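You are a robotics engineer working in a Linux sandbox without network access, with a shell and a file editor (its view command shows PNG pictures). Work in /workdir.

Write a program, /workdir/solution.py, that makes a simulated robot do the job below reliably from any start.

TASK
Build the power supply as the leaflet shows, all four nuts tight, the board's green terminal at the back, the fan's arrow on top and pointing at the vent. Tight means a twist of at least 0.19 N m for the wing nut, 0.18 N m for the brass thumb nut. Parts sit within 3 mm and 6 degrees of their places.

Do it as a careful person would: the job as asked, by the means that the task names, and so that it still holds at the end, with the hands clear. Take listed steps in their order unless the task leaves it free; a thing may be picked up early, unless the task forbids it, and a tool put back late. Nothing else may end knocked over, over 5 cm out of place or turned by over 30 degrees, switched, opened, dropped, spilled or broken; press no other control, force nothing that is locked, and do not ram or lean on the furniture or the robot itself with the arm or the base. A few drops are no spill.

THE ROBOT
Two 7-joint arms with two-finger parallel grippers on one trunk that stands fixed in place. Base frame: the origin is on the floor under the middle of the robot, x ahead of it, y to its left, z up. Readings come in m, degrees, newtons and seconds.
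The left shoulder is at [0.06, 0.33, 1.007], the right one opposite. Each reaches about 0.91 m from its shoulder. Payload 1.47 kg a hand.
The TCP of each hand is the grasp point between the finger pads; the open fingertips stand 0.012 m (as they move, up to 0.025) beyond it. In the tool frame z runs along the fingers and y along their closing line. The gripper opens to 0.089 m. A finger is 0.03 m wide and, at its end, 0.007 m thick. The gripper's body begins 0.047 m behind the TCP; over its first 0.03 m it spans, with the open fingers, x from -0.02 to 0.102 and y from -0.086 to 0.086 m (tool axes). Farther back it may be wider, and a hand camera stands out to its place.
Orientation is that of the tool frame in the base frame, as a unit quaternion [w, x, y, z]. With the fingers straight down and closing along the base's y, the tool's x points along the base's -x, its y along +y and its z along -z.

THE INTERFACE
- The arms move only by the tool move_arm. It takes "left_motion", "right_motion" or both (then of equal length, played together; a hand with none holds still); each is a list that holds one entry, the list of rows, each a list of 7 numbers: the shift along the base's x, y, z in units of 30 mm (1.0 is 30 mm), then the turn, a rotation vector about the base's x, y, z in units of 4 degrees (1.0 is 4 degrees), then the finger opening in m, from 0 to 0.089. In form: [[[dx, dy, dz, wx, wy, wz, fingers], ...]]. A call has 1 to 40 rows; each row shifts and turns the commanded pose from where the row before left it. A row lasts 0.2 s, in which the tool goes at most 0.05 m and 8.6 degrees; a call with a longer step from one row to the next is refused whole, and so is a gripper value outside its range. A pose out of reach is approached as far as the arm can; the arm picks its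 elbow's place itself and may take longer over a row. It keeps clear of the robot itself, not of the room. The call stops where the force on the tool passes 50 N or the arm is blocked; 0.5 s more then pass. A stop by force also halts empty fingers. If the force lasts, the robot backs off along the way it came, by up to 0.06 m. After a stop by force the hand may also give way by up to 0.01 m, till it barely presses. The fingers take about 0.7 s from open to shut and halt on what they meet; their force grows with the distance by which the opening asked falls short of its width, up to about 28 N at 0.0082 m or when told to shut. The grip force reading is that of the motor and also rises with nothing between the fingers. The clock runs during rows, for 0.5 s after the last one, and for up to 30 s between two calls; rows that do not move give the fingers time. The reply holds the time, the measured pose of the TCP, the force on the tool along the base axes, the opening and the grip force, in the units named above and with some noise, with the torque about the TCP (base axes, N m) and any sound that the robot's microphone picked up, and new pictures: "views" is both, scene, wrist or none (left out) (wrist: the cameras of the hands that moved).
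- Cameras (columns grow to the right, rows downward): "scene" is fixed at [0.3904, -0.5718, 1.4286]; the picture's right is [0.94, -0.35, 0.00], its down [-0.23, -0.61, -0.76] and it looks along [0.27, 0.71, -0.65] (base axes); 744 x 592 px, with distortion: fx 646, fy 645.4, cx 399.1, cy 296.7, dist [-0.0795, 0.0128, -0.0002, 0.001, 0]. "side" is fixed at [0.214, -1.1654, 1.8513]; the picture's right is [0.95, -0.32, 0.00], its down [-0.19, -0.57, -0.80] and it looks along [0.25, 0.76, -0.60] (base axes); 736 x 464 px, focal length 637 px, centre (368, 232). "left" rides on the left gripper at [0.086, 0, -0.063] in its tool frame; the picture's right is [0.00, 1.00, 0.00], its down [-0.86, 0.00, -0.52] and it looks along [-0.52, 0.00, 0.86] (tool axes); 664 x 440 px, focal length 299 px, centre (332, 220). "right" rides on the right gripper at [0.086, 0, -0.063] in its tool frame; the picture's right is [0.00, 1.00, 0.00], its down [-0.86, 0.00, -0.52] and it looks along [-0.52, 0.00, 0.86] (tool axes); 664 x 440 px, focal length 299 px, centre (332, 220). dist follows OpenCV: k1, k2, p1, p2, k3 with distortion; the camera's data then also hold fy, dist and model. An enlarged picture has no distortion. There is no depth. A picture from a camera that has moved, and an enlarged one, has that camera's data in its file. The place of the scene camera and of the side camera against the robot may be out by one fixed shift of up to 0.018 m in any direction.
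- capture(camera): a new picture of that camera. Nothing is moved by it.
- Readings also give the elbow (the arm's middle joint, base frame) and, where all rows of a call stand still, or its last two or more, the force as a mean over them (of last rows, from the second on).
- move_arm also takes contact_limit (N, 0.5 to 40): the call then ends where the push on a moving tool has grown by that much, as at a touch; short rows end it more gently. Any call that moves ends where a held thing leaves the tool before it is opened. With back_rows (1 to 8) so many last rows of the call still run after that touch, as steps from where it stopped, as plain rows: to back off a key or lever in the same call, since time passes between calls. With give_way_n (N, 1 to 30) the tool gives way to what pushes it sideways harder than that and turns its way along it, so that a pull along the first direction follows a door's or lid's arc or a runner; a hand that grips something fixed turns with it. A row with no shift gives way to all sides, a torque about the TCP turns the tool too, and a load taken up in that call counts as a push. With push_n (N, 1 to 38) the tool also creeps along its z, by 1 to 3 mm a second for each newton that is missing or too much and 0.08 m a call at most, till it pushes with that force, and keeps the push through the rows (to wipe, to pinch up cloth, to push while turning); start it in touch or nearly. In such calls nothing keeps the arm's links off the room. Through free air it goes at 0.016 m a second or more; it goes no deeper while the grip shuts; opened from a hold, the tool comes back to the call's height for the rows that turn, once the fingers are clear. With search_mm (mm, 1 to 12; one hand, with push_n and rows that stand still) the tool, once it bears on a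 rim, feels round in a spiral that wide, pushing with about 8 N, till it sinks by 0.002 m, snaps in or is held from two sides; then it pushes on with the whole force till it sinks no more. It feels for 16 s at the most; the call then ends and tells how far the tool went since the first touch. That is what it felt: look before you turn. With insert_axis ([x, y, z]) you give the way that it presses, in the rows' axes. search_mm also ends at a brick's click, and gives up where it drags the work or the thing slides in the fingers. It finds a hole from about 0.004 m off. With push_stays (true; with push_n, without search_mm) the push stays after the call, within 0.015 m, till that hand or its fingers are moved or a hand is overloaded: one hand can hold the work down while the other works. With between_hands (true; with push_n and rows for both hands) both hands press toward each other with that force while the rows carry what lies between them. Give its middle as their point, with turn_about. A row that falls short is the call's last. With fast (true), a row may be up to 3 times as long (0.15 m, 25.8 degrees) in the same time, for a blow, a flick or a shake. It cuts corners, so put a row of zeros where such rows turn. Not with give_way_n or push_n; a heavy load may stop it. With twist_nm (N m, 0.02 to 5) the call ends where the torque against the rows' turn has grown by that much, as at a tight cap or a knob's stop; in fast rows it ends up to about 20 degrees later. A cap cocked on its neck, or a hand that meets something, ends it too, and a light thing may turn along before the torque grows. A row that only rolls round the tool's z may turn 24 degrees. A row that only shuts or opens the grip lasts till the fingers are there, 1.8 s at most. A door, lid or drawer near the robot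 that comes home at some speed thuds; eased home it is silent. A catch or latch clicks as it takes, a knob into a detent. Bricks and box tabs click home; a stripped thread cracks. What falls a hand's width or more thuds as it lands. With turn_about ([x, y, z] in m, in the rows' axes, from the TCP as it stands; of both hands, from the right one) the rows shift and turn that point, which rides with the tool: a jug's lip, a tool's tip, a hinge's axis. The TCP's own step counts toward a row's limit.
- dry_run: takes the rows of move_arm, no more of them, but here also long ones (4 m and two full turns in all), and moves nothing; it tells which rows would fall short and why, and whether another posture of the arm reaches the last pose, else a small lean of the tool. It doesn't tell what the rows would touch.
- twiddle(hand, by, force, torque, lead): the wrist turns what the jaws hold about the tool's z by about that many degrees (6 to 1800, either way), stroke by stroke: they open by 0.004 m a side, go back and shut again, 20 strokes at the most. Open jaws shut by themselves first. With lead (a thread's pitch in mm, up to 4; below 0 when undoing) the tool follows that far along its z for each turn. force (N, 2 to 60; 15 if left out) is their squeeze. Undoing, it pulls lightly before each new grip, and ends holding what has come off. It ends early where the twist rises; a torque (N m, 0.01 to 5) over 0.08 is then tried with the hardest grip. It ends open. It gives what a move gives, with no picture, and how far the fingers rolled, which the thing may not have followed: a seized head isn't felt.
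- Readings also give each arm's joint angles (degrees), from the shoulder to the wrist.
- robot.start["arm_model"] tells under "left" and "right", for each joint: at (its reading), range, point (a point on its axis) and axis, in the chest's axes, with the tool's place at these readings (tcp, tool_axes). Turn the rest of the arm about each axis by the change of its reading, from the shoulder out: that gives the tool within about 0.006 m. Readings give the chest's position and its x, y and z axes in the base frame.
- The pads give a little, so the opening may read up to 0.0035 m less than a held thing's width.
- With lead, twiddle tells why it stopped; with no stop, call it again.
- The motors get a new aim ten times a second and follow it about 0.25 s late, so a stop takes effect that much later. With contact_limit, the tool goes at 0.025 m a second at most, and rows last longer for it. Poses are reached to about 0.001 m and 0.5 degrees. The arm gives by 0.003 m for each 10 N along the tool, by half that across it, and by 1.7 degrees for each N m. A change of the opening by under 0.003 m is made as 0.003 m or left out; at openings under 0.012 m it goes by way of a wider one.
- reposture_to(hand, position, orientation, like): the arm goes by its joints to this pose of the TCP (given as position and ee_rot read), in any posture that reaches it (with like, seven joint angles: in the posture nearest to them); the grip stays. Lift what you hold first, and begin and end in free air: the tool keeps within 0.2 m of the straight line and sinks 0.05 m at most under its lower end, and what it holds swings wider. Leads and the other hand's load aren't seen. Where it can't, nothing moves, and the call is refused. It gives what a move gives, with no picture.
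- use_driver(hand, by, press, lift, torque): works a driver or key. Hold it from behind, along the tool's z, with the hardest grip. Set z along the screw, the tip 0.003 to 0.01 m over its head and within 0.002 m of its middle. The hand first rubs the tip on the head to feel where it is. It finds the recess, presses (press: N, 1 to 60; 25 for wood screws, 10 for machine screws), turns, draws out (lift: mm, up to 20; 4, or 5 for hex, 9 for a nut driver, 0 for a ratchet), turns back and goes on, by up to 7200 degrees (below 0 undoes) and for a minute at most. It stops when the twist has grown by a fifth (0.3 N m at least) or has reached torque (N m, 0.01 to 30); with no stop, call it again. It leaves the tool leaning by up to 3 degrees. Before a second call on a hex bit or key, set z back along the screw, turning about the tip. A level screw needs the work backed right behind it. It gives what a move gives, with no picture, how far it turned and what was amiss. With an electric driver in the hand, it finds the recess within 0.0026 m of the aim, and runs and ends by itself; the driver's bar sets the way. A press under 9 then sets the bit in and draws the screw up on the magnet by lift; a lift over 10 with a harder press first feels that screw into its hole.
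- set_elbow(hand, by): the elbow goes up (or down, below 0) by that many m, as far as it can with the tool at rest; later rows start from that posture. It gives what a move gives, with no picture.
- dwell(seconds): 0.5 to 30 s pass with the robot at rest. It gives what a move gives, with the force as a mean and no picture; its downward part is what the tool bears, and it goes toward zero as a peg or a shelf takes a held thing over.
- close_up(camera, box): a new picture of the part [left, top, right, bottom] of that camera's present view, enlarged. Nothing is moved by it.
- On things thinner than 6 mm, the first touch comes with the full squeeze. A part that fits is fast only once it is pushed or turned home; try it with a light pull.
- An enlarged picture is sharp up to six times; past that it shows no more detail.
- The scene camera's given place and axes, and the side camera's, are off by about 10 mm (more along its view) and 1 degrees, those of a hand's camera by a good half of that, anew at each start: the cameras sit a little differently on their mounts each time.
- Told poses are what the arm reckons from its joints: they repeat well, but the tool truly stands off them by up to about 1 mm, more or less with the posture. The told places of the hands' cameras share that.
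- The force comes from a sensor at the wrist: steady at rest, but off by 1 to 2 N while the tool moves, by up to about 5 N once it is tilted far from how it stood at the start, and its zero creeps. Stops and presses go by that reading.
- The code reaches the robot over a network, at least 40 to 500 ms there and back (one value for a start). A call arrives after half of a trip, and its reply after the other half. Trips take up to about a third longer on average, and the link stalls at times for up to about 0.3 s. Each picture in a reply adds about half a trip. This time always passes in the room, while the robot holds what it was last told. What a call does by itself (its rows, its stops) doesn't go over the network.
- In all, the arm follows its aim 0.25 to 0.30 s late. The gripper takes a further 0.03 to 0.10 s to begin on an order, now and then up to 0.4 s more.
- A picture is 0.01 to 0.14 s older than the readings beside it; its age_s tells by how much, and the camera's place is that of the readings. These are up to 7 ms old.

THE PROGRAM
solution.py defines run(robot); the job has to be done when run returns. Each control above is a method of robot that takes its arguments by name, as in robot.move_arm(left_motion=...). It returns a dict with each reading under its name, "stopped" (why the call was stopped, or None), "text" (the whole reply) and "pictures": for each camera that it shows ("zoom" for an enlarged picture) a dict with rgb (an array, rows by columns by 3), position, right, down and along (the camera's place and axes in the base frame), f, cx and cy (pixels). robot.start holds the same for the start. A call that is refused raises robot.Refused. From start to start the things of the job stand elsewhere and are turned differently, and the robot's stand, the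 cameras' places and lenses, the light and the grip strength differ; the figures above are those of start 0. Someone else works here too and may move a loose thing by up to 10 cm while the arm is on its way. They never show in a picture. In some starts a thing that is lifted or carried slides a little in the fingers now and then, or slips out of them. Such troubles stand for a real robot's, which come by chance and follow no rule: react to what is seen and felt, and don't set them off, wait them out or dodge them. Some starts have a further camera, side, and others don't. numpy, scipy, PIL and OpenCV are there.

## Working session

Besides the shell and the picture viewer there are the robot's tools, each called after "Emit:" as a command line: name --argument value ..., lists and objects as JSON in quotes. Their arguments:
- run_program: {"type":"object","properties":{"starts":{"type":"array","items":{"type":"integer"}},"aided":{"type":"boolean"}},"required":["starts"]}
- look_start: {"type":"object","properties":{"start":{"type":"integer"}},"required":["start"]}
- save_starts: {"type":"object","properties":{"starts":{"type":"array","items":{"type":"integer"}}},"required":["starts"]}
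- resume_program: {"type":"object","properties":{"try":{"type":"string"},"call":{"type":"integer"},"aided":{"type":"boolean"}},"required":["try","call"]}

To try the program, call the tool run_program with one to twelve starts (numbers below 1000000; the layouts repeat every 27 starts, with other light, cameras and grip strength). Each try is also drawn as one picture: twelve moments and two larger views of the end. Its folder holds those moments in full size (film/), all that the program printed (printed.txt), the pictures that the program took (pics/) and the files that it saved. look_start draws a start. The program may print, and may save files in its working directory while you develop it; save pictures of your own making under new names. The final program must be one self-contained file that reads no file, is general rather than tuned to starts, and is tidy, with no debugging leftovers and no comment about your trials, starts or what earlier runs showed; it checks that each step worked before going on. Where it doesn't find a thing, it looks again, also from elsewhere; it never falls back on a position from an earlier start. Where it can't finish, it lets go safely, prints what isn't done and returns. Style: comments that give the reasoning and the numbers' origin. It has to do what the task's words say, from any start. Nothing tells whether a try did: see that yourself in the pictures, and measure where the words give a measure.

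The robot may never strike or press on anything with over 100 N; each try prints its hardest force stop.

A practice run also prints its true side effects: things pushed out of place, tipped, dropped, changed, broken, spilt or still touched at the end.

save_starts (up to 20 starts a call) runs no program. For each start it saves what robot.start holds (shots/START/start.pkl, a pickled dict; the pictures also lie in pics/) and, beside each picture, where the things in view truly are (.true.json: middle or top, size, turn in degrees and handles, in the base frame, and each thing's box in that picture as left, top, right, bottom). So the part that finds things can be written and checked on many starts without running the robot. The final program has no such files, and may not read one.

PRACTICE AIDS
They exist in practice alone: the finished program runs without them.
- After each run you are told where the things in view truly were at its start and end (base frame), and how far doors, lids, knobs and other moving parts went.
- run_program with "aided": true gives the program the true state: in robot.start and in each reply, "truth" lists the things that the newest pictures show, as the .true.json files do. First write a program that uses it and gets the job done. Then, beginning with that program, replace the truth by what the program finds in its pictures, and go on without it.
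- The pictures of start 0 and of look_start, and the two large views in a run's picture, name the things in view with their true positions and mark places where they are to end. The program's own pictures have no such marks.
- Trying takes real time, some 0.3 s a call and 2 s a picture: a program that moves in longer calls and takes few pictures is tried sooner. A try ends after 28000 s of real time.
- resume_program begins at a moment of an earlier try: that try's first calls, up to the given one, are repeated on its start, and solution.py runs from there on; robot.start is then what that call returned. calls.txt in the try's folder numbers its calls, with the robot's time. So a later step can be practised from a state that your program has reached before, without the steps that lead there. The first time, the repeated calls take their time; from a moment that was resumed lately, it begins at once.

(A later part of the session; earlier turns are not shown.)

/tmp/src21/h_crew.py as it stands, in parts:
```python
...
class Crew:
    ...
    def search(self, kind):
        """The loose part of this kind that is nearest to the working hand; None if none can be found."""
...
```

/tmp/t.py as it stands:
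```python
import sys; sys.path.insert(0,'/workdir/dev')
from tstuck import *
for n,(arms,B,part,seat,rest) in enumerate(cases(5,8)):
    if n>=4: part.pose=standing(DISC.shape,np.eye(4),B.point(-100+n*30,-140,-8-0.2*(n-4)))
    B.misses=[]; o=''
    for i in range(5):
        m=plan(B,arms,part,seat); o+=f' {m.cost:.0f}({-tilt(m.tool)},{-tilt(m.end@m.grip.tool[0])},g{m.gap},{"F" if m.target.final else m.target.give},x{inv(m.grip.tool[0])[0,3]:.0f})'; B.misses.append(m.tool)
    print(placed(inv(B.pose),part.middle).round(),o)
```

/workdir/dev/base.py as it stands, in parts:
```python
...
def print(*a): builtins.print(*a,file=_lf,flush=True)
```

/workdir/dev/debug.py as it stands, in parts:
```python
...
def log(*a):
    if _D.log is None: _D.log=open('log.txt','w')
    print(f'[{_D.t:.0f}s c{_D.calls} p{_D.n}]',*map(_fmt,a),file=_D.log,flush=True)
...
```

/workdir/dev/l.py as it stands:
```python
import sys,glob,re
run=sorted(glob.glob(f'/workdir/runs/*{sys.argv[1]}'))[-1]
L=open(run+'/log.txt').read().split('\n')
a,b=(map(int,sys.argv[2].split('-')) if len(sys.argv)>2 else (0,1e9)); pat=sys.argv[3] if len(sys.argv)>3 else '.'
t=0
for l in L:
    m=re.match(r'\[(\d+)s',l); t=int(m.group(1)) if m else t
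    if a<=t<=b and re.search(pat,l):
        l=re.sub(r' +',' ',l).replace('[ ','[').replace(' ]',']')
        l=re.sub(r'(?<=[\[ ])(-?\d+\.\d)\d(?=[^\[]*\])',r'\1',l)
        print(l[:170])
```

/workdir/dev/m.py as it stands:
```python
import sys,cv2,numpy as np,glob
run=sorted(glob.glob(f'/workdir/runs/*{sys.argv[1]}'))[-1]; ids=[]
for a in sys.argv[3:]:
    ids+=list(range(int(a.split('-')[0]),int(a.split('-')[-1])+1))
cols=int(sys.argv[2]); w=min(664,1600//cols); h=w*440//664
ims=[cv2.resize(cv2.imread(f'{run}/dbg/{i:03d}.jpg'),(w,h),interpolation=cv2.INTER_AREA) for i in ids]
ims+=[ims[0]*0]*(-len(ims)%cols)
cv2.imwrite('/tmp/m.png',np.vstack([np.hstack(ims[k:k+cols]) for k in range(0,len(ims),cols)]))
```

```bash
cd /workdir; for s in 279 287 293 294; do echo "== $s"; grep -n -i 'force' runs/022_start$s/trace.txt | cut -c1-330; grep -n "chassis" runs/022_start$s/log.txt | python -c "
import sys,re,numpy as np
for l in sys.stdin:
    m=re.search(r'chassis ([\d.]+) \[(.*?)\]',l)
    if m:
        v=np.array(m.group(2).split(),float)
        if np.hypot(*v[:2])>2.6 or abs(v[5])>1: print(re.sub(' +',' ',l.strip()))
"; done; cat dev/t.py
```

```text
== 279
192:c285 491.9 r move 3 [696.  -71.5 811. ] err [0.5 0.2 1.2] w23.6 g26.8 F [-1.   1.1 -1. ] T [-0.03 -0.07 -0.03] [ 23  43  -2  86   7  37 -15] stopped in row 3 (right hand): the force on the tool changed by as much as was asked; the 
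311:c412 756.6 r move 4 [589.3 -29.9 809.3] err [-0.2 -0.7 -0.8] w24.0 g26.4 F [-0.9  0.8 -0.3] T [-0.14 -0.08  0.01] [26 37  4 92 -3 52  0] stopped in row 4 (right hand): the force on the tool changed by as much as was asked; the 
312:c413 758.2 r move 3 [589.3 -29.9 809.3] err [0. 0. 2.] w24.0 g26.8 F [-0.9  1.2 -0.2] T [-0.18 -0.15 -0.01] [26 37  4 92 -3 52  0] stopped in row 3 (right hand): the force on the tool changed by as much as was asked; the 
435:c552 994.5 l move 31 [621.7  85.5 842.6] err [ 0.2 -0.2 41.8] w60.0 g26.5 F [ 1.1 -1.3 -1. ] T [0.03 0.05 0.04] [  7  28  17 105  -2  35 -26] stopped in row 5 (left hand): the force on the tool changed by as much as was asked; the c
439:c558 1003.4 l move 5 [699.5 224.2 799.7] err [ 0.5 -0.1  8.1] w60.0 g26.4 F [-0.1 -0.4 -2.6] T [ 0.07 -0.01  0.02] [11 37 -1 99 -5 29 13] stopped in row 4 (left hand): the force on the tool changed by as much as was asked; the c
564:c721 1244.6 l move 4 [582.1  79.9 828.8] err [ 0.  -0.2 -0.7] w14.0 g26.6 F [ 0.  -0.6  0.2] T [ 0.06 -0.01  0.  ] [ 28  30  -2 100   2  50  24] stopped in row 4 (left hand): the force on the tool changed by as much as was asked; the c
565:c722 1246.1 l move 3 [582.   79.9 828.8] err [-0.1  0.   2. ] w14.0 g26.9 F [ 0.2 -0.6  0.8] T [0.08 0.01 0.  ] [ 28  30  -2 100   1  50  24] stopped in row 3 (left hand): the force on the tool changed by as much as was asked; the c
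778:c963 1746.2 r move 2 [ 471.3 -131.3  775.8] err [-0.5 -1.2  0.4] w0.0 g21.6 F [-0.3  0.1 -1. ] T [-0.01 -0.03  0.01] [ 23  17   2 132  -2  32 -33] stopped in row 2 (right hand): the force on the tool passed its limit at 50 N (the reading
831:c1031 1919.1 l move 5 [ 458.7 -142.8  785.6] err [-0.5 -1.4  5.3] w9.2 g26.8 F [ 0.2 -0.2  0.6] T [0.02 0.05 0.04] [ 82  47 -26  91 -28  51 -68] stopped in row 3 (left hand): the force on the tool changed by as much as was asked; the c
861:c1066 1982.8 l move 4 [612.5   2.8 831. ] err [-0.6 -0.6 -0.4] w13.6 g27.0 F [ 0.6 -1.2  0.3] T [ 0.1   0.1  -0.02] [ 36  33  -7 100   7  33  -4] stopped in row 4 (left hand): the force on the tool changed by as much as was asked; the c
862:c1067 1984.4 l move 3 [612.5   2.7 831. ] err [ 0.  -0.1  2. ] w13.6 g26.8 F [ 0.7 -0.9  0.6] T [ 0.16  0.05 -0.01] [ 36  33  -7 100   6  33  -4] stopped in row 3 (left hand): the force on the tool changed by as much as was asked; the c
195:[989s c549 p96] chassis 0.87 [ 13.66 -14.38 0.05 -0.02 0.06 6.36]
199:[997s c556 p97] chassis 0.87 [ 8.2 -15.01 -0.3 -0. 0.01 6.5 ]
== 287
159:c232 485.3 l move 3 [749.3  49.4 812.9] err [-0.4  0.2  2.4] w23.8 g24.1 F [ 0.1 -0.2  0.7] T [0.04 0.07 0.02] [ 49  56 -34  79  17  28  30] stopped in row 3 (left hand): the force on the tool changed by as much as was asked; the c
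197:c276 553.5 l move 3 [749.   50.7 814.2] err [-0.3  0.9  2.5] w24.1 g24.0 F [ 0.2 -0.9  0.5] T [0.03 0.07 0.03] [ 49  55 -33  81  13  25  33] stopped in row 3 (left hand): the force on the tool changed by as much as was asked; the c
211:c292 578.3 l move 3 [750.   55.2 811.8] err [-0.4 -0.3  1.4] w23.1 g24.2 F [ 0.  -0.4  0.2] T [0.05 0.04 0.03] [ 48  55 -32  81  11  25  35] stopped in row 3 (left hand): the force on the tool changed by as much as was asked; the c
212:c293 580.2 l move 7 [750.9  60.6 812.4] err [1.  3.6 1.3] w24.1 g24.2 F [ 1.1  3.2 -0.9] T [ 0.17 -0.04  0.07] [ 44  52 -26  85  10  19  23] stopped in row 5 (left hand): the force on the tool passed its limit at 50 N (the readings
225:c308 601.9 l move 3 [752.   62.9 811.6] err [-0.3  0.8  0.9] w23.8 g23.5 F [-0.1 -0.3  0. ] T [0.07 0.   0.05] [ 48  55 -32  81  11  25  36] stopped in row 3 (left hand): the force on the tool changed by as much as was asked; the c
364:c455 934.8 l move 5 [484.1 -40.8 768.1] err [ 1.3 -0.6  0.7] w34.0 g0.0 F [ 0.3 -0.1 -0.4] T [ 0.03 -0.03  0.04] [ 64  32 -15 118 -78  32 132] stopped in row 5 (left hand): the force on the tool changed by as much as was asked; the c
384:c485 1001.9 l move 3 [649.   97.6 810.7] err [-0.4 -0.6  1.1] w23.8 g23.6 F [-0.4 -0.8 -0.3] T [ 0.   -0.01  0.02] [ 15  34   8 102 -18  31  32] stopped in row 3 (left hand): the force on the tool changed by as much as was asked; the c
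650:c786 1566.3 l move 3 [675.6 236.5 831.3] err [-0.1 -0.3  1. ] w13.9 g23.6 F [ 0.4 -0.2  0.5] T [0.02 0.11 0.01] [ 38  34 -31 104  20  34   9] stopped in row 3 (left hand): the force on the tool changed by as much as was asked; the c
757:c904 1812.2 l move 3 [690.9 159.9 831.6] err [-0.   0.4  1.2] w13.9 g24.4 F [-1.1  1.4  0.7] T [0.02 0.04 0.01] [ 41  39 -29  95  16  37  19] stopped in row 3 (left hand): the force on the tool changed by as much as was asked; the c
126:[566s c285 p68] chassis 0.67 [-6.76 -0.75 -0.02 0.07 -0. 1.58]
131:[589s c301 p70] chassis 0.66 [-3.1 0.77 -0.06 -0.04 0. 0.46]
== 293
144:c212 358.9 r move 4 [ 664.3 -170.9  811. ] err [ 0.1  0.1 -0.7] w23.1 g28.1 F [-1.1  0.7 -0.5] T [-0.06 -0.09 -0.02] [  6  32   9 105  -7  29   1] stopped in row 4 (right hand): the force on the tool changed by as much as was asked; the 
145:c213 360.4 r move 3 [ 664.3 -170.9  811. ] err [0. 0. 2.] w23.1 g27.8 F [-0.7  0.4  0.3] T [-0.03 -0.08 -0.04] [  6  32   9 105  -7  29   1] stopped in row 3 (right hand): the force on the tool changed by as much as was asked; the 
282:c358 589.4 l move 4 [ 573.9 -102.2  810.6] err [-0.8  0.2 -0.6] w24.1 g27.8 F [-0.6 -0.4 -0.2] T [ 0.06  0.   -0.01] [ 51  42 -12  89   0  38  31] stopped in row 4 (left hand): the force on the tool changed by as much as was asked; the c
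283:c359 591.0 l move 3 [ 573.9 -102.2  810.6] err [0. 0. 2.] w24.1 g27.9 F [ 0.  -0.3  0.1] T [ 0.04 -0.01 -0.01] [ 51  42 -12  89   0  38  31] stopped in row 3 (left hand): the force on the tool changed by as much as was asked; the c
504:c613 1024.8 l move 11 [486.2  19.6 781.5] err [ 0.4 -0.5  2.2] w13.3 g28.6 F [0.5 0.  0.5] T [ 0.    0.02 -0.03] [  14   28    9  120   66   45 -132] stopped in row 11 (left hand): the force on the tool changed by as much as was asked; the 
530:c643 1083.7 l move 5 [476.3  51.5 787.4] err [0.1 0.3 6.1] w9.2 g27.9 F [ 0.9 -0.3  1.4] T [ 0.05 -0.03  0.03] [109  47 -58 131 -75  28 146] stopped in row 3 (left hand): the force on the tool changed by as much as was asked; the c
551:c668 1122.1 l move 4 [652.9  15.4 831. ] err [-0.5 -0.8 -0.1] w13.9 g27.4 F [-0.1  0.   0.2] T [0.06 0.02 0.01] [ 50  41 -26  91  19  38   6] stopped in row 4 (left hand): the force on the tool changed by as much as was asked; the c
552:c669 1123.6 l move 3 [652.9  15.4 831. ] err [0. 0. 2.] w13.9 g27.9 F [ 0.1 -0.2  0.1] T [ 0.05 -0.04  0.01] [ 50  41 -26  91  19  38   6] stopped in row 3 (left hand): the force on the tool changed by as much as was asked; the c
683:c815 1402.8 r move 4 [483.8  -6.7 782.7] err [  0.9   0.1 -10.2] w12.2 g28.0 F [ 0.8 -1.4  2.3] T [0.01 0.03 0.  ] [ 29  31   5 106  13  50  55] stopped in row 1 (right hand): the force on the tool passed its limit at 50 N (the reading
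686:c819 1410.2 r move 3 [455.7   7.1 781.5] err [-1.   0.2  0.8] w12.2 g27.5 F [-0.5 -0.6  0.5] T [-0.09 -0.11  0.1 ] [ 86  43 -24 113 -65  62 148] stopped in row 3 (right hand): the force on the tool changed by as much as was asked; the 
718:c861 1518.9 l move 11 [547.4  60.4 788.6] err [ 0.2 -1.1  9.1] w8.8 g27.7 F [-0.1  0.   1. ] T [0.03 0.04 0.  ] [ 28  30   1 107  -1  43   7] stopped in row 7 (left hand): the force on the tool changed by as much as was asked; the c
== 294
160:c245 458.4 r move 3 [775.1 -93.7 815.1] err [-0.  -0.3  2.4] w23.5 g25.4 F [0.  0.7 0.3] T [-0.12  0.   -0.08] [ 18  49   1  81 -16  21  23] stopped in row 3 (right hand): the force on the tool changed by as much as was asked; the 
530:c659 1194.0 l move 4 [752.8  95.2 831.3] err [-0.7  0.1 -1. ] w13.9 g26.0 F [ 0.1  0.4 -0.2] T [-0.05  0.06 -0.02] [18 51  2 69 -7 46 18] stopped in row 4 (left hand): the force on the tool changed by as much as was asked; the c
531:c660 1195.6 l move 3 [752.7  95.1 831.3] err [-0.1 -0.1  2. ] w13.9 g26.1 F [0.9 0.2 0.6] T [ 0.01  0.12 -0.01] [18 51  2 69 -7 46 18] stopped in row 3 (left hand): the force on the tool changed by as much as was asked; the c
654:c795 1507.3 l move 11 [534.1  68.6 776.9] err [-0.6 -0.2  0.7] w13.3 g25.9 F [ 0.2  0.5 -0.2] T [-0.05  0.06  0.01] [  27   28    1  113    2   37 -135] stopped in row 11 (left hand): the force on the tool changed by as much as was asked; the 
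711:c866 1666.6 l move 4 [744.   18.9 831.3] err [-0.2 -0.4  0.4] w13.9 g26.1 F [ 0.6  0.1 -0.2] T [-0.04  0.07 -0.02] [ 34  59 -14  54   4  55  35] stopped in row 4 (left hand): the force on the tool changed by as much as was asked; the c
712:c867 1668.2 l move 3 [744.   18.9 831.3] err [0. 0. 2.] w13.9 g26.1 F [0.9 0.1 0. ] T [-0.03  0.07 -0.01] [ 34  59 -14  54   4  55  35] stopped in row 3 (left hand): the force on the tool changed by as much as was asked; the c
794:c956 1907.4 l move 2 [735.9  18.2 832.8] err [-0.3 -1.3  1.1] w3.2 g23.2 F [-5.1  1.4  1.9] T [ 0.02  0.05 -0.03] [ 41  61 -28  55  16  57  38] stopped in row 2 (left hand): the force on the tool passed its limit at 50 N (the readings
import sys,glob,re
run=sorted(glob.glob(f'/workdir/runs/*{sys.argv[1]}'))[-1]
for r in sys.argv[2:]:
    a,b=map(int,r.split('-'))
    for l in open(run+'/trace.txt'):
        if a<=int(l.split()[0][1:])<=b:
            l=re.sub(r' +',' ',l).replace('[ ','[').replace(' ]',']').strip()
            l=re.sub(r' \[(-?\d+ ){6}-?\d+\]','',l).replace(' move',' ')
            print(l[:150])
```

```bash
cd /workdir && python dev/l.py 022_start279 955-1030; python dev/t.py 022_start279 538-558; python dev/m.py 022_start279 4 93 94 95 96 97 98 99 100
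```

```text
[961s c528 p93] lower [-0.2 -0.3 -0.8] [0. -0.5 0.5] None
[966s c533 p93] seated rubber pad 0.97 [-0.5 -0.2 -1.1] yaw -87.94 TRUE[-0.1 -0.8 -0.9] t0 y173.0
[966s c533 p94] CHECKPOINT 533 rubber pad
[966s c533 p94] plan transformer left 1.47 final True give 1 grip [60.] [0.4] tilt 15 15 spare 134.66
[972s c537 p94] examine True transformer 0.88 162.91 [-216.5 54.2 7.1] tilt 0.30 0 TRUE[-0.3 -0.4 0.9] t0 y-88.0
[972s c537 p95] plan transformer left 0.12 final True give 1 grip [60.] [0.4] tilt 15 15 spare 134.55
[983s c544 p95] lower [-0.1 -0.1 0.4] [0. -0.2 0.9] None
[984s c545 p95] take transformer width 60.00 60.00 force [0.1 -0.3 0.9]
[989s c548 p95] grip transformer 7 0.48 0.27 [-4.5 0.2 10.6] [0.3 1.0 0.3]
[989s c548 p96] held TRUE[-0.3 -0.3 -3.1] t16 y-142.0
[989s c549 p96] chassis 0.87 [13.6 -14.3 0.0 -0.0 0.0 6.3]
[994s c552 p96] lower [0.1 -0.2 41.7] [1.1 -1.3 -1.] stopped in row 5 (
[997s c555 p96] grip transformer 25 0.82 0.51 [-0.8 -0.1 2.6] [-0.6 -18.5 -0.8]
[997s c555 p97] held TRUE[-0.2 -0.6 0.7] t19 y-135.0
[997s c556 p97] chassis 0.87 [8.2 -15.0 -0.3 -0. 0.0 6.5]
[1003s c558 p97] lower [0.5 -0.1 23.1] [-0.1 -0.4 -2.6] stopped in row 4 (
[1008s c563 p97] examine True transformer 0.91 177.66 [-216.6 129.1 7.7] tilt 0.46 0 TRUE[0.7 -0.2 0.3] t0 y-88.0
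[1014s c567 p98] chassis 0.88 [-0.2 0.2 0.1 0.0 0.1 0.0]
[1014s c568 p98] seated transformer 0.02 [0.0 -0.0 -0.0] yaw -75.89 TRUE[97.4 144.1 -11.5] t0 y-88.0
[1016s c570 p99] chassis 0.79 [0.3 -0.1 0.2 0.0 0.0 0.0]
[1016s c571 p99] seated transformer 0.16 [-0.5 0.5 -6.1] yaw -60.92 TRUE[97.5 144.4 -11.8] t0 y-88.0
[1018s c573 p100] chassis 0.87 [-0.0 0.1 -0.2 0.0 0. -0.0]
[1018s c574 p100] seated transformer 0.24 [-0.3 -0.3 -2.8] yaw -76.31 TRUE[97.4 144.4 -11.6] t0 y-88.0
[1018s c574 p101] plan transformer left 1.41 final True give 1 grip [60.] [0.4] tilt 15 15 spare 137.01
[1025s c578 p101] examine True transformer 0.87 159.12 [-216.7 129.4 6.5] tilt 0.14 0 TRUE[0.3 -0.4 0.6] t0 y-88.0
[1025s c578 p102] plan transformer left -0.07 final True give 1 grip [60.] [0.4] tilt 15 15 spare 138.77
c538 973.5 l  2 [699.1 224.3 816.4] err [0.1 -0. -0.2] w88.8 g0.1 F [-0.1 -0.3 0.9] T [0.06 0.02 0.01]
c539 975.2 l  4 [698.7 224.2 816.4] err [-0.3 -0.1 -0.2] w70.0 g0.0 F [-0.2 -0.4 0.8] T [0.07 0. 0.02]
c540 977.4 l  8 [698.7 224.2 781.9] err [-0.3 -0.1 -0.7] w70.0 g0.0 F [0. -0.6 0.9] T [0.09 0.03 0.03]
c541 978.7 l  2 [698.7 224.1 782.1] err [-0.3 -0.2 -0.5] w70.0 g0.1 F [0. -0.5 0.8] T [0.08 0.03 0.02]
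c542 979.8 l  2 [698.9 224.4 783.2] err [-0.1 0.1 0.6] w70.0 g0.2 F [0.2 -0.4 1.] T [0.07 0.07 0.02]
c543 980.8 l  2 [698.9 224.3 783.2] err [-0.1 -0. 0.6] w70.0 g0.0 F [0.2 -0.5 1.1] T [0.08 0.07 0.02]
c544 982.7 l  6 [698.9 224.2 777.] err [-0.1 -0.1 0.4] w70.0 g0.0 F [0. -0.2 0.9] T [0.03 0.03 0.02]
c545 984.0 l  2 [699. 224.4 777.2] err [0. 0.1 0.6] w60.0 g26.4 F [0.1 -0.3 0.9] T [0.13 -0.03 0.01]
c546 985.5 l  4 [698.8 224.3 792.2] err [-0.2 -0. 0.6] w60.0 g27.5 F [-0.6 -0.5 0.8] T [0.01 0. 0.]
c547 988.6 l  12 [646.3 103.6 841.6] err [1.9 2.3 1.2] w60.0 g26.9 F [2. 2.6 -1.7] T [0.15 -0.03 -0.06]
c550 991.9 l  5 [625.9 90.4 841.] err [4.4 4.7 0.6] w60.0 g26.8 F [5.7 3.4 -3.3] T [0.23 -0.24 -0.06]
c551 993.0 l  2 [621.9 85.5 844.6] err [0.4 -0.2 -0.2] w60.0 g26.6 F [0.3 -0.8 -2.6] T [0.12 0.05 0.01]
c552 994.5 l  31 [621.7 85.5 842.6] err [0.2 -0.2 41.8] w60.0 g26.5 F [1.1 -1.3 -1.] T [0.03 0.05 0.04] stopped in row 5 (left hand): the force on the
c553 995.4 l  1 [622.2 85. 842.8] err [0.7 -0.7 2.4] w60.0 g27.2 F [0.6 -1.8 1.8] T [-0.01 0.11 0.06]
c554 996.7 l  2 [621.4 86. 851.4] err [-0.1 0.3 -0.4] w60.0 g26.5 F [0.1 -0.6 -2.6] T [0.09 0.01 0.01]
c557 1002.0 l  14 [699.7 224.2 808.2] err [0.7 -0.1 -0.6] w60.0 g26.8 F [0.4 -0.6 -2.3] T [0.1 0.06 0.03]
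c558 1003.4 l  5 [699.5 224.2 799.7] err [0.5 -0.1 8.1] w60.0 g26.4 F [-0.1 -0.4 -2.6] T [0.07 -0.01 0.02] stopped in row 4 (left hand): the force on 
```

View /tmp/m.png

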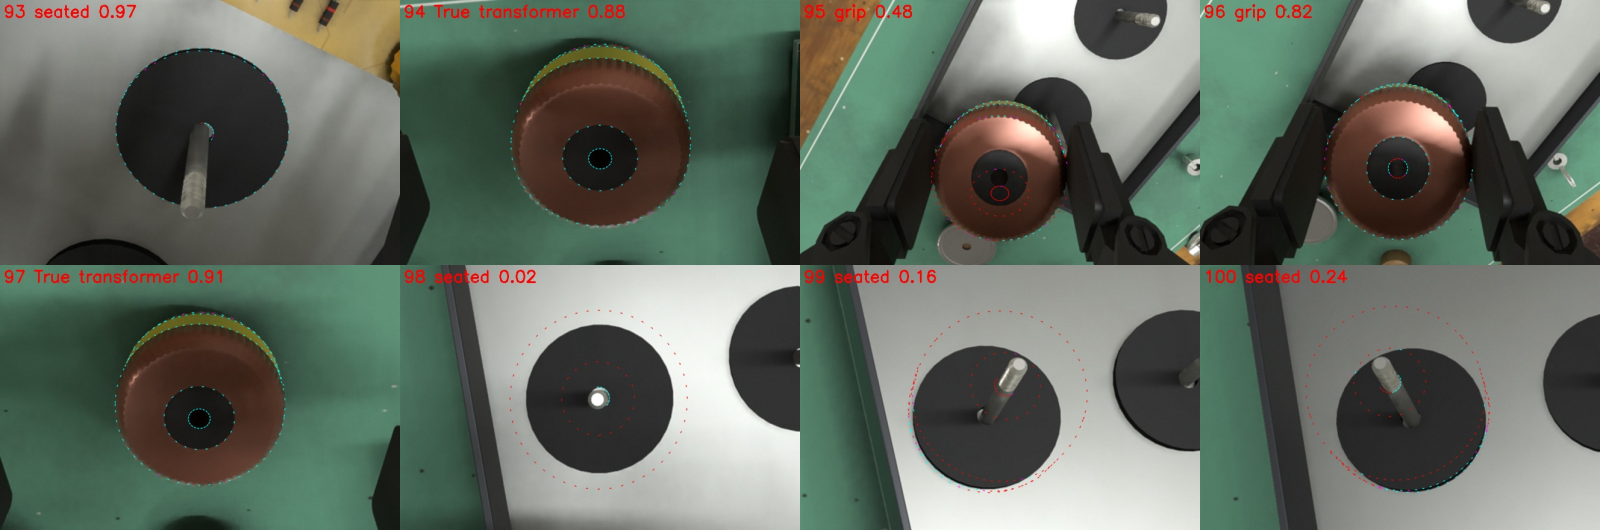

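```bash
cd /workdir && python dev/l.py 022_start287 440-640; python dev/t.py 022_start287 229-238 273-280 289-297
```

```text
[442s c210 p59] seated board 0.92 [-0.1 0.1 -0.4] yaw -81.49 TRUE[0.4 -0.4 -0.5] t0 y-82.0
[442s c210 p60] CHECKPOINT 210 board
[442s c210 p60] plan thumb nut left 1.79 final True give 0 grip [23.6] [0.4] tilt 30 30 spare 268.95
[454s c216 p60] examine True thumb nut 0.72 40.72 [38.5 -168.0 -1.0] tilt 1.10 0 TRUE[0.6 0.1 -0.] t0 y8.0
[454s c216 p61] plan thumb nut left 0.73 final True give 0 grip [23.6] [0.4] tilt 29 30 spare 249.83
[468s c223 p61] lower [-0.1 0.1 0.6] [-0.3 -0.1 0.7] None
[470s c224 p61] take thumb nut width 23.60 23.80 force [-0.2 -0.3 0.4]
[477s c227 p61] grip thumb nut 0 0.62 0.62 [-0.4 0.0 0.5] [-0.0 0.2 0.0]
[477s c227 p62] held TRUE[0.8 0.3 1.6] t1 y92.0
[477s c228 p62] chassis 0.69 [0.3 2. 0.3 -0.0 0.0 -0.0]
[483s c231 p63] lower [-0.5 0.3 0.7] [0.7 -0.2 -0.2] None
[494s c237 p63] start nut False (1.00 -0.20 0.00 0.30 0.40)
[497s c240 p63] grip thumb nut 0 0.70 0.70 [0.1 0.0 0.9] [0.1 -0.5 0.0]
[497s c240 p64] held TRUE[1.5 1.1 1.5] t2 y95.0
[497s c241 p64] chassis 0.70 [0.4 1.4 0.0 0.0 0.0 0.3]
[504s c244 p65] lower [0.2 -0.1 0.2] [0.7 -0.1 -0.5] None
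[514s c250 p65] start nut False (1.30 0.10 0.20 -0.20 0.00)
[518s c253 p65] grip thumb nut 0 0.71 0.71 [-0.1 -0.0 0.1] [0.0 -0.8 0.1]
[518s c253 p66] held TRUE[0.7 0.8 1.4] t2 y95.0
[518s c254 p66] chassis 0.75 [0.1 0.1 0.1 0.0 -0.0 0.0]
[528s c260 p66] lower [0.4 -0.2 -0.8] [0.3 -0.3 -0.2] None
[539s c266 p66] start nut False (2.30 0.40 0.50 0.50 0.50)
[542s c269 p66] grip thumb nut 0 0.70 0.70 [-0.1 -0.0 0.1] [0.0 -0.6 0.1]
[542s c269 p67] held TRUE[0.9 0.8 2.] t1 y95.0
[542s c270 p67] chassis 0.73 [0.1 -0.3 -0.1 -0.0 0.0 0.0]
[552s c275 p67] lower [0.0 0.3 0.5] [0.6 0. -0.2] None
[562s c281 p67] start nut False (0.50 0.20 0.00 0.10 -0.10)
[566s c284 p67] grip thumb nut 2 0.79 0.72 [1.4 -0.1 -0.6] [-0.1 0.6 -0.2]
[566s c284 p68] held TRUE[0.6 1. 1.8] t2 y107.0
[566s c285 p68] chassis 0.67 [-6.7 -0.7 -0.0 0.0 -0. 1.5]
[576s c291 p69] lower [0.2 -0.3 0.6] [0.6 -0.7 -0.4] None
[586s c297 p69] start nut False (-0.40 -0.20 -0.40 0.20 -0.10)
[589s c300 p69] grip thumb nut 0 0.72 0.72 [-1.1 0.0 -0.2] [0.2 0.0 0.2]
[589s c300 p70] held TRUE[0.7 0.7 2.4] t1 y133.0
[589s c301 p70] chassis 0.66 [-3.1 0.7 -0.0 -0.0 0. 0.4]
[600s c307 p71] lower [-0.2 0.2 0.1] [0.4 -0.4 -0.6] None
[606s c310 p71] start nut True (1.50 -4.10)
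[613s c316 p71] seated thumb nut 0.37 [0.6 1.9 -0.1] yaw -76.88 TRUE[2.2 2.9 5.9] t0 y119.0
[620s c320 p72] chassis 0.84 [-0.8 1.0 0.8 -0. -0.0 0.7]
[620s c321 p72] seated thumb nut 0.67 [-0.0 0.3 2.8] yaw -79.11 TRUE[0.3 1. 5.] t0 y119.0
[620s c321 p73] CHECKPOINT 321 thumb nut
[620s c321 p73] strokes left 120 6.02 tilt 30 angle 0
[628s c325 p73] chassis 0.75 [-0.3 0.3 -0.6 0.0 0.0 0.0]
[628s c326 p73] seated thumb nut 0.73 [-0.5 0.3 3.5] yaw -79.15 TRUE[0.1 0.6 5.7] t0 y119.0
[628s c326 p74] strokes left 75 7.69 tilt 30 angle 0
[638s c330 p74] lower [-0.4 -0.1 -0.1] [0.3 -0.5 -0.4] None
c229 480.2 l  3 [749.2 49.2 824.1] err [-0.5 0. 0.6] w23.8 g23.5 F [0.4 0.1 -0.6] T [0. 0.03 0.]
c230 481.7 l  3 [749.5 49.3 816.6] err [-0.2 0.1 0.1] w23.8 g23.8 F [0.4 -0.2 -0.2] T [0.03 0.07 0.02]
c231 483.4 l  4 [749.2 49.5 813.3] err [-0.5 0.3 0.8] w23.8 g23.8 F [0.7 -0.2 -0.2] T [0.02 0.1 0.01]
c232 485.3 l  3 [749.3 49.4 812.9] err [-0.4 0.2 2.4] w23.8 g24.1 F [0.1 -0.2 0.7] T [0.04 0.07 0.02] stopped in row 3 (left hand): the force on the t
c233 487.7 l  7 [749.8 50.6 812.7] err [0.2 0.4 0.5] w23.8 g23.7 F [0.6 -0.1 0.4] T [0.05 0.04 0.02]
c234 489.2 l  3 [749.5 50.2 814.7] err [-0.3 -0.4 0.] w24.1 g23.7 F [0.2 -0.5 -0.8] T [0.05 -0.01 0.03]
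c235 490.8 l  3 [749.6 50.3 815.6] err [-0.2 -0.3 -0.6] w24.1 g23.8 F [0.3 -0.3 -0.6] T [0.03 0.02 0.01]
c236 492.3 l  3 [749.5 50.2 817.4] err [-0.3 -0.4 -0.3] w24.1 g23.7 F [0.3 -0.1 -0.3] T [0.01 0.04 -0.01]
c237 493.8 l  3 [749.6 50.5 819.3] err [-0.2 -0.1 0.1] w24.1 g24.0 F [0.5 -0.4 -0.2] T [0.05 0.07 0.01]
c238 495.8 l  5 [750. 49. 823.9] err [0.3 -0.2 0.4] w24.1 g23.7 F [0.6 -0.3 -0.3] T [0.04 0.07 0.02]
c273 548.8 l  2 [749.8 49.6 817.2] err [0.5 -0.2 -0.5] w24.1 g24.0 F [0.7 0.1 -0.4] T [-0.01 0.09 0.01]
c274 550.1 l  2 [749.2 50. 818.1] err [-0.1 0.2 0.4] w24.1 g24.3 F [0.4 -0.3 -0.8] T [0.04 0.03 0.03]
c275 551.9 l  4 [749.3 50.1 814.2] err [0. 0.3 0.5] w24.1 g23.8 F [0.6 0. -0.2] T [0.01 0.08 0.02]
c276 553.5 l  3 [749. 50.7 814.2] err [-0.3 0.9 2.5] w24.1 g24.0 F [0.2 -0.9 0.5] T [0.03 0.07 0.03] stopped in row 3 (left hand): the force on the to
c277 556.0 l  7 [749.8 51. 812.3] err [0.1 -0.9 -1.2] w23.8 g24.3 F [0.2 -0.3 0.] T [0.04 0.04 0.02]
c278 557.6 l  3 [750.1 50.2 812.3] err [0.3 -0.8 -2.] w23.8 g24.0 F [0.2 -0.5 -0.3] T [0.06 0.03 0.03]
c279 559.1 l  3 [749.9 50.3 814.5] err [0.1 -0.7 -1.3] w23.8 g23.6 F [0.2 -0.2 -0.5] T [0.03 0.01 0.01]
c280 560.7 l  3 [749.8 50.2 815.5] err [0. -0.8 -1.8] w23.8 g24.2 F [0.7 -0.5 -0.4] T [0.06 0.08 0.02]
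c289 573.4 l  2 [750.1 56.1 815.5] err [-0.3 0.6 -0.9] w23.1 g23.9 F [0.3 -0.1 -0.6] T [0.01 0.02 0.01]
c290 574.7 l  2 [750.8 55.3 816.6] err [0.4 -0.2 0.2] w23.1 g24.0 F [0.6 -0.4 -1.] T [0.06 0.04 0.04]
c291 576.5 l  4 [750.6 55.2 813.] err [0.2 -0.3 0.6] w23.1 g23.8 F [0.6 -0.7 -0.4] T [0.09 0.08 0.06]
c292 578.3 l  3 [750. 55.2 811.8] err [-0.4 -0.3 1.4] w23.1 g24.2 F [0. -0.4 0.2] T [0.05 0.04 0.03] stopped in row 3 (left hand): the force on the to
c293 580.2 l  7 [750.9 60.6 812.4] err [1. 3.6 1.3] w24.1 g24.2 F [1.1 3.2 -0.9] T [0.17 -0.04 0.07] stopped in row 5 (left hand): the force on the to
c294 581.7 l  3 [750.6 57.4 814.6] err [-0.3 -3.2 0.2] w24.1 g24.2 F [0.5 -0.6 -0.7] T [0.07 0.02 0.05]
c295 583.2 l  3 [750.8 57.5 816.6] err [-0.1 -3.1 0.7] w24.1 g24.1 F [0.5 -0.6 -0.9] T [0.08 0.02 0.05]
c296 584.8 l  3 [750.8 57.7 817.6] err [-0.1 -2.9 0.2] w24.1 g24.2 F [0.4 -0.6 -0.3] T [0.07 0.05 0.05]
c297 586.3 l  3 [750.6 57.8 819.6] err [-0.3 -2.8 0.7] w24.1 g23.7 F [0.5 -0.4 -0.6] T [0.04 0.04 0.03]
```

```bash
cd /workdir && python - <<'E'
import cv2,numpy as np
a=[cv2.imread(f'/workdir/runs/{r}/dbg/{i:03d}.jpg') for r,i in (('022_start287',61),('022_start287',62),('022_start287',68),('021_start250',125))]
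cv2.imwrite('/tmp/m.png',cv2.resize(np.vstack([np.hstack(a[:2]),np.hstack(a[2:])]),None,fx=1.25,fy=1.25,interpolation=cv2.INTER_CUBIC))
E
ls runs/022_start287/pics | head -5; ls runs/022_start287/pics | wc -l; python - <<'E'
import pickle
e=pickle.load(open('/workdir/runs/022_start287/dbg/062.pkl','rb'))
for t in e['truth']: print({k:v for k,v in t.items() if k in('name','centre','yaw')})
E
```

```text
000_left.json
000_left.png
000_right.json
000_right.png
000_scene.json
326
{'name': 'rubber pad', 'centre': [0.531, 0.32, 0.764], 'yaw': -82.0}
{'name': 'ring transformer', 'centre': [0.608, 0.505, 0.768], 'yaw': 96.0}
{'name': 'steel clamp disc', 'centre': [0.62, 0.333, 0.764], 'yaw': -82.0}
{'name': 'rubber pad', 'centre': [0.517, 0.419, 0.764], 'yaw': -82.0}
{'name': 'ring transformer', 'centre': [0.708, 0.352, 0.768], 'yaw': -31.0}
{'name': 'steel clamp disc', 'centre': [0.606, 0.432, 0.764], 'yaw': -82.0}
{'name': 'nylon spacer', 'centre': [0.651, 0.087, 0.767], 'yaw': -165.0}
{'name': 'nylon spacer', 'centre': [0.742, 0.101, 0.767], 'yaw': 27.0}
{'name': 'nylon spacer', 'centre': [0.658, 0.036, 0.767], 'yaw': 140.0}
{'name': 'nylon spacer', 'centre': [0.749, 0.05, 0.767], 'yaw': 151.0}
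{'name': 'rectifier board', 'centre': [0.7, 0.068, 0.79], 'yaw': -82.0}
{'name': 'cooling fan', 'centre': [0.805, -0.225, 0.782], 'yaw': 93.0}
{'name': 'wing nut', 'centre': [0.495, 0.261, 0.759], 'yaw': -19.0}
{'name': 'wing nut', 'centre': [0.546, 0.175, 0.759], 'yaw': 105.0}
{'name': 'brass thumb nut', 'centre': [0.75, 0.05, 0.802], 'yaw': 92.0}
{'name': 'brass thumb nut', 'centre': [0.5, -0.037, 0.752], 'yaw': -80.0}
```

View /tmp/m.png

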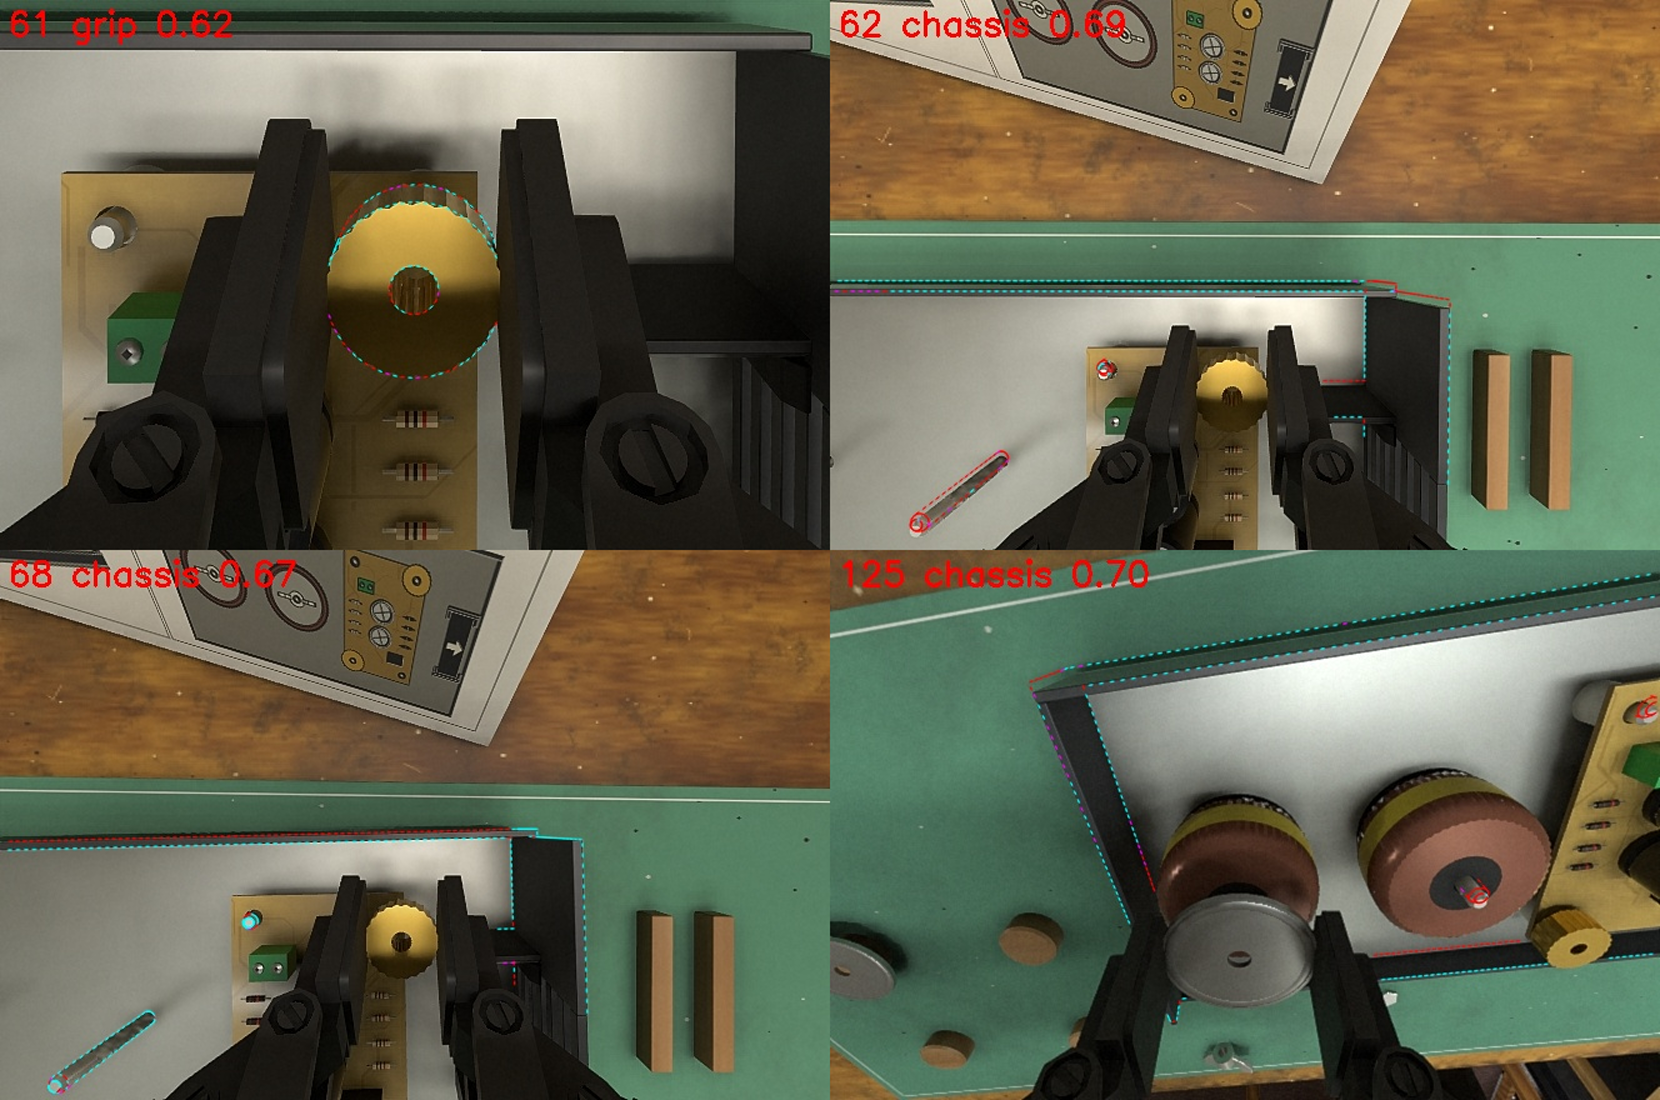

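```bash
cd /workdir && ls runs/022_start287/pics | sed -n 9,16p; grep -n "c228 \|c227 " runs/022_start287/log.txt | cut -c1-60; sed -n 226,229p runs/022_start287/calls.txt | cut -c1-200; cat runs/022_start287/pics/$(ls runs/022_start287/pics | sed -n 9p); python - <<'E'
import glob,re,numpy as np
n=0;b=[]
for f in sorted(glob.glob('/workdir/runs/02[12]_*/log.txt')):
    for l in open(f):
        m=re.search(r'c(\d+) p\d+\] chassis ([\d.]+) \[(.*?)\]',l)
        if m:
            n+=1; v=np.array(m.group(3).split(),float)
            if np.hypot(*v[:2])>1.7: b.append((f.split('/')[-2],m.group(1),m.group(2),*v[[0,1,5]].round(1).tolist()))
print(n,len(b))
for x in b: print(*x,end=' | ')
E
```

```text
004_right.json
004_right.png
007_right.json
007_right.png
008_zoom.json
008_zoom.png
013_left.json
013_left.png
104:[477s c227 p61] grip thumb nut 0 0.62 0.62 [-0.45  0.03 
105:[477s c227 p62] held TRUE[0.8 0.3 1.6] t1 y92.0
106:[477s c228 p62] chassis 0.69 [ 0.36  2.    0.3  -0.03  0
226 476.7 s move_arm
227 477.1 s close_up
228 478.0 s capture
229 480.2 s move_arm
{"position": [0.5081, -0.0221, 1.1635], "right": [0.1831, -0.9831, 0.0009], "down": [-0.9747, -0.1817, -0.1302], "along": [0.1282, 0.023, -0.9915], "f": 299.0, "cx": 332.0, "cy": 220.0, "age_s": 0.044}822 67
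021_start246 473 0.81 -0.6 -1.8 -0.4 | 021_start247 273 0.70 0.4 2.0 0.1 | 021_start247 315 0.69 -0.0 -2.1 -0.1 | 021_start247 331 0.68 -2.8 -1.5 -0.1 | 021_start250 720 0.70 -0.1 2.3 0.1 | 021_start250 787 0.83 -0.2 -1.8 -0.1 | 021_start250 899 0.82 0.3 2.7 0.1 | 021_start250 963 0.82 -0.6 -1.9 -0.2 | 021_start253 638 0.82 0.4 2.1 0.0 | 021_start259 568 0.75 2.1 0.0 0.1 | 021_start259 578 0.94 -2.6 -0.3 -0.1 | 021_start259 960 0.86 -1.1 -1.3 0.1 | 021_start263 370 0.80 -2.3 0.2 -0.2 | 021_start268 355 0.79 -0.7 1.6 -0.1 | 021_start268 376 0.82 0.6 -1.6 -0.0 | 022_start270 142 0.68 0.3 2.4 0.0 | 022_start270 186 0.68 0.3 -2.6 0.0 | 022_start270 297 0.68 0.7 2.5 0.0 | 022_start270 330 0.82 0.2 -1.9 -0.1 | 022_start278 659 0.86 -0.1 2.0 0.0 | 022_start279 549 0.87 13.7 -14.4 6.4 | 022_start279 556 0.87 8.2 -15.0 6.5 | 022_start281 303 0.85 2.0 0.0 0.0 | 022_start281 392 0.89 -1.9 -1.1 0.0 | 022_start281 410 0.80 2.1 1.5 0.1 | 022_start281 504 0.89 -2.6 -0.5 -0.1 | 022_start281 665 0.83 0.2 1.8 -0.0 | 022_start281 768 0.91 1.0 2.2 -0.1 | 022_start281 790 0.75 -0.0 -2.1 0.0 | 022_start281 868 0.87 1.8 1.6 -0.1 | 022_start287 228 0.69 0.4 2.0 -0.0 | 022_start287 285 0.67 -6.8 -0.8 1.6 | 022_start287 301 0.66 -3.1 0.8 0.5 | 022_start287 443 0.88 -1.6 -0.9 -0.2 | 022_start289 202 0.75 -1.4 -1.2 0.1 | 022_start289 251 0.38 2.2 3.0 -1.0 | 022_start289 263 0.68 1.9 1.9 -0.3 | 022_start289 284 0.66 0.7 1.6 -0.0 | 022_start289 393 0.74 -1.1 -1.3 -0.0 | 022_start289 571 0.83 4.2 1.7 -3.0 | 022_start289 722 0.79 0.3 2.1 -0.2 | 022_start289 809 0.67 -1.8 1.8 -0.1 | 022_start289 984 0.71 -1.5 0.8 0.0 | 022_start289 1058 0.84 2.6 -0.1 -0.1 | 022_start289 1078 0.65 -1.1 1.3 0.2 | 022_start289 1098 0.70 -3.3 0.2 -0.0 | 022_start289 1148 0.61 1.8 0.5 -0.2 | 022_start289 1168 0.67 -1.6 1.0 0.1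 | 022_start289 1178 0.70 -2.1 0.1 -0.0 | 022_start289 1240 0.85 1.9 -0.0 -0.1 | 022_start289 1267 0.67 -2.6 0.1 -0.0 | 022_start289 1326 0.84 2.1 -0.5 -0.1 | 022_start289 1346 0.69 -3.3 0.6 0.1 | 022_start289 1455 0.77 2.0 -2.0 0.1 | 022_start289 1472 0.65 -2.7 0.8 0.1 | 022_start289 1549 0.78 2.0 -1.6 0.1 | 022_start289 1567 0.63 -2.1 0.3 0.1 | 022_start289 1645 0.64 -1.9 -0.3 -0.1 | 022_start289 1708 0.69 -2.2 0.7 -0.0 | 022_start289 1713 0.61 2.4 0.4 -0.4 | 022_start289 1784 0.78 2.3 -1.8 0.1 | 022_start289 1905 0.88 -0.9 -1.8 0.0 | 022_start291 348 0.83 -1.2 -1.9 -0.7 | 022_start291 802 0.66 -0.9 2.0 -0.3 | 022_start291 959 0.92 1.9 0.2 -0.0 | 022_start294 241 0.65 0.4 2.0 0.0 | 022_start294 255 0.79 -0.0 -2.0 -0.1 | 
```

```bash
cd /workdir && python dev/l.py 022_start289 0-3000 'cal |start nut|CHECK|TROUBLE' | cut -c1-140 | awk '{printf "%s | ", $0} END {print ""}' | sed 's/ p[0-9]*\]/]/g; s/([^)]*)//g' | cut -c1-4500; grep -h '] cal ' runs/022_*/log.txt | awk '{printf "%s %s %s; ", $5,$6,$7}'
```

```text
[14s c6] cal right 0.81 0.84 [-2.0 -9.7 3.3 -0.3 -0.0 -0.3] [688.0 76.5 760.2 -0. -0.0 -84.6] | [22s c11] cal left 0.87 0.86 [-1.1 -5.9 1. 0.4 0.5 0.1] [688.6 76.7 760.3 -0. -0.0 -84.6] | [134s c76] CHECKPOINT 76 survey | [169s c92] TROUBLE the spacer is not where it was | [234s c130] CHECKPOINT 130 spacer | [270s c152] CHECKPOINT 152 spacer | [320s c185] CHECKPOINT 185 spacer | [360s c210] CHECKPOINT 210 spacer | [393s c233] CHECKPOINT 233 board | [481s c295] start nut False  | [496s c308] start nut False  | [515s c322] start nut False  | [530s c335] start nut False  | [548s c350] start nut False  | [565s c364] start nut False  | [584s c379] start nut False  | [646s c425] start nut False  | [665s c441] start nut False  | [684s c457] start nut False  | [697s c468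] start nut True  | [708s c479] CHECKPOINT 479 thumb nut | [954s c580] TROUBLE the thumb nut is not where it was | [1011s c610] TROUBLE the thumb nut is not where it was | [1038s c630] TROUBLE there is no way to take the thumb nut | [1122s c664] TROUBLE the fingers missed the thumb nut | [1191s c710] start nut True  | [1197s c716] CHECKPOINT 716 thumb nut | [1391s c843] CHECKPOINT 843 rubber pad | [1483s c919] CHECKPOINT 919 rubber pad | [1523s c947] CHECKPOINT 947 transformer | [1562s c971] CHECKPOINT 971 transformer | [2009s c1362] CHECKPOINT 1362 steel disc | [2273s c1584] CHECKPOINT 1584 steel disc | [2352s c1635] start nut True  | [2358s c1641] CHECKPOINT 1641 wing nut | [2570s c1765] start nut False  | [2633s c1808] start nut True  | [2639s c1814] CHECKPOINT 1814 wing nut | [2818s c1915] CHECKPOINT 1915 fan | 
right 0.85 0.79; left 0.92 0.88; right 0.89 0.87; left 0.93 0.89; right 0.85 0.84; left 0.81 0.82; right 0.86 0.82; left 0.86 0.91; right 0.66 0.80; left 0.80 0.88; right 0.91 0.91; left 0.87 0.91; right 0.82 0.80; left 0.87 0.88; right 0.86 0.87; left 0.86 0.90; right 0.81 0.84; left 0.87 0.86; right 0.90 0.88; left 0.75 0.92; right 0.90 0.83; left 0.88 0.92; right 0.83 0.88; left 0.88 0.92; 
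```

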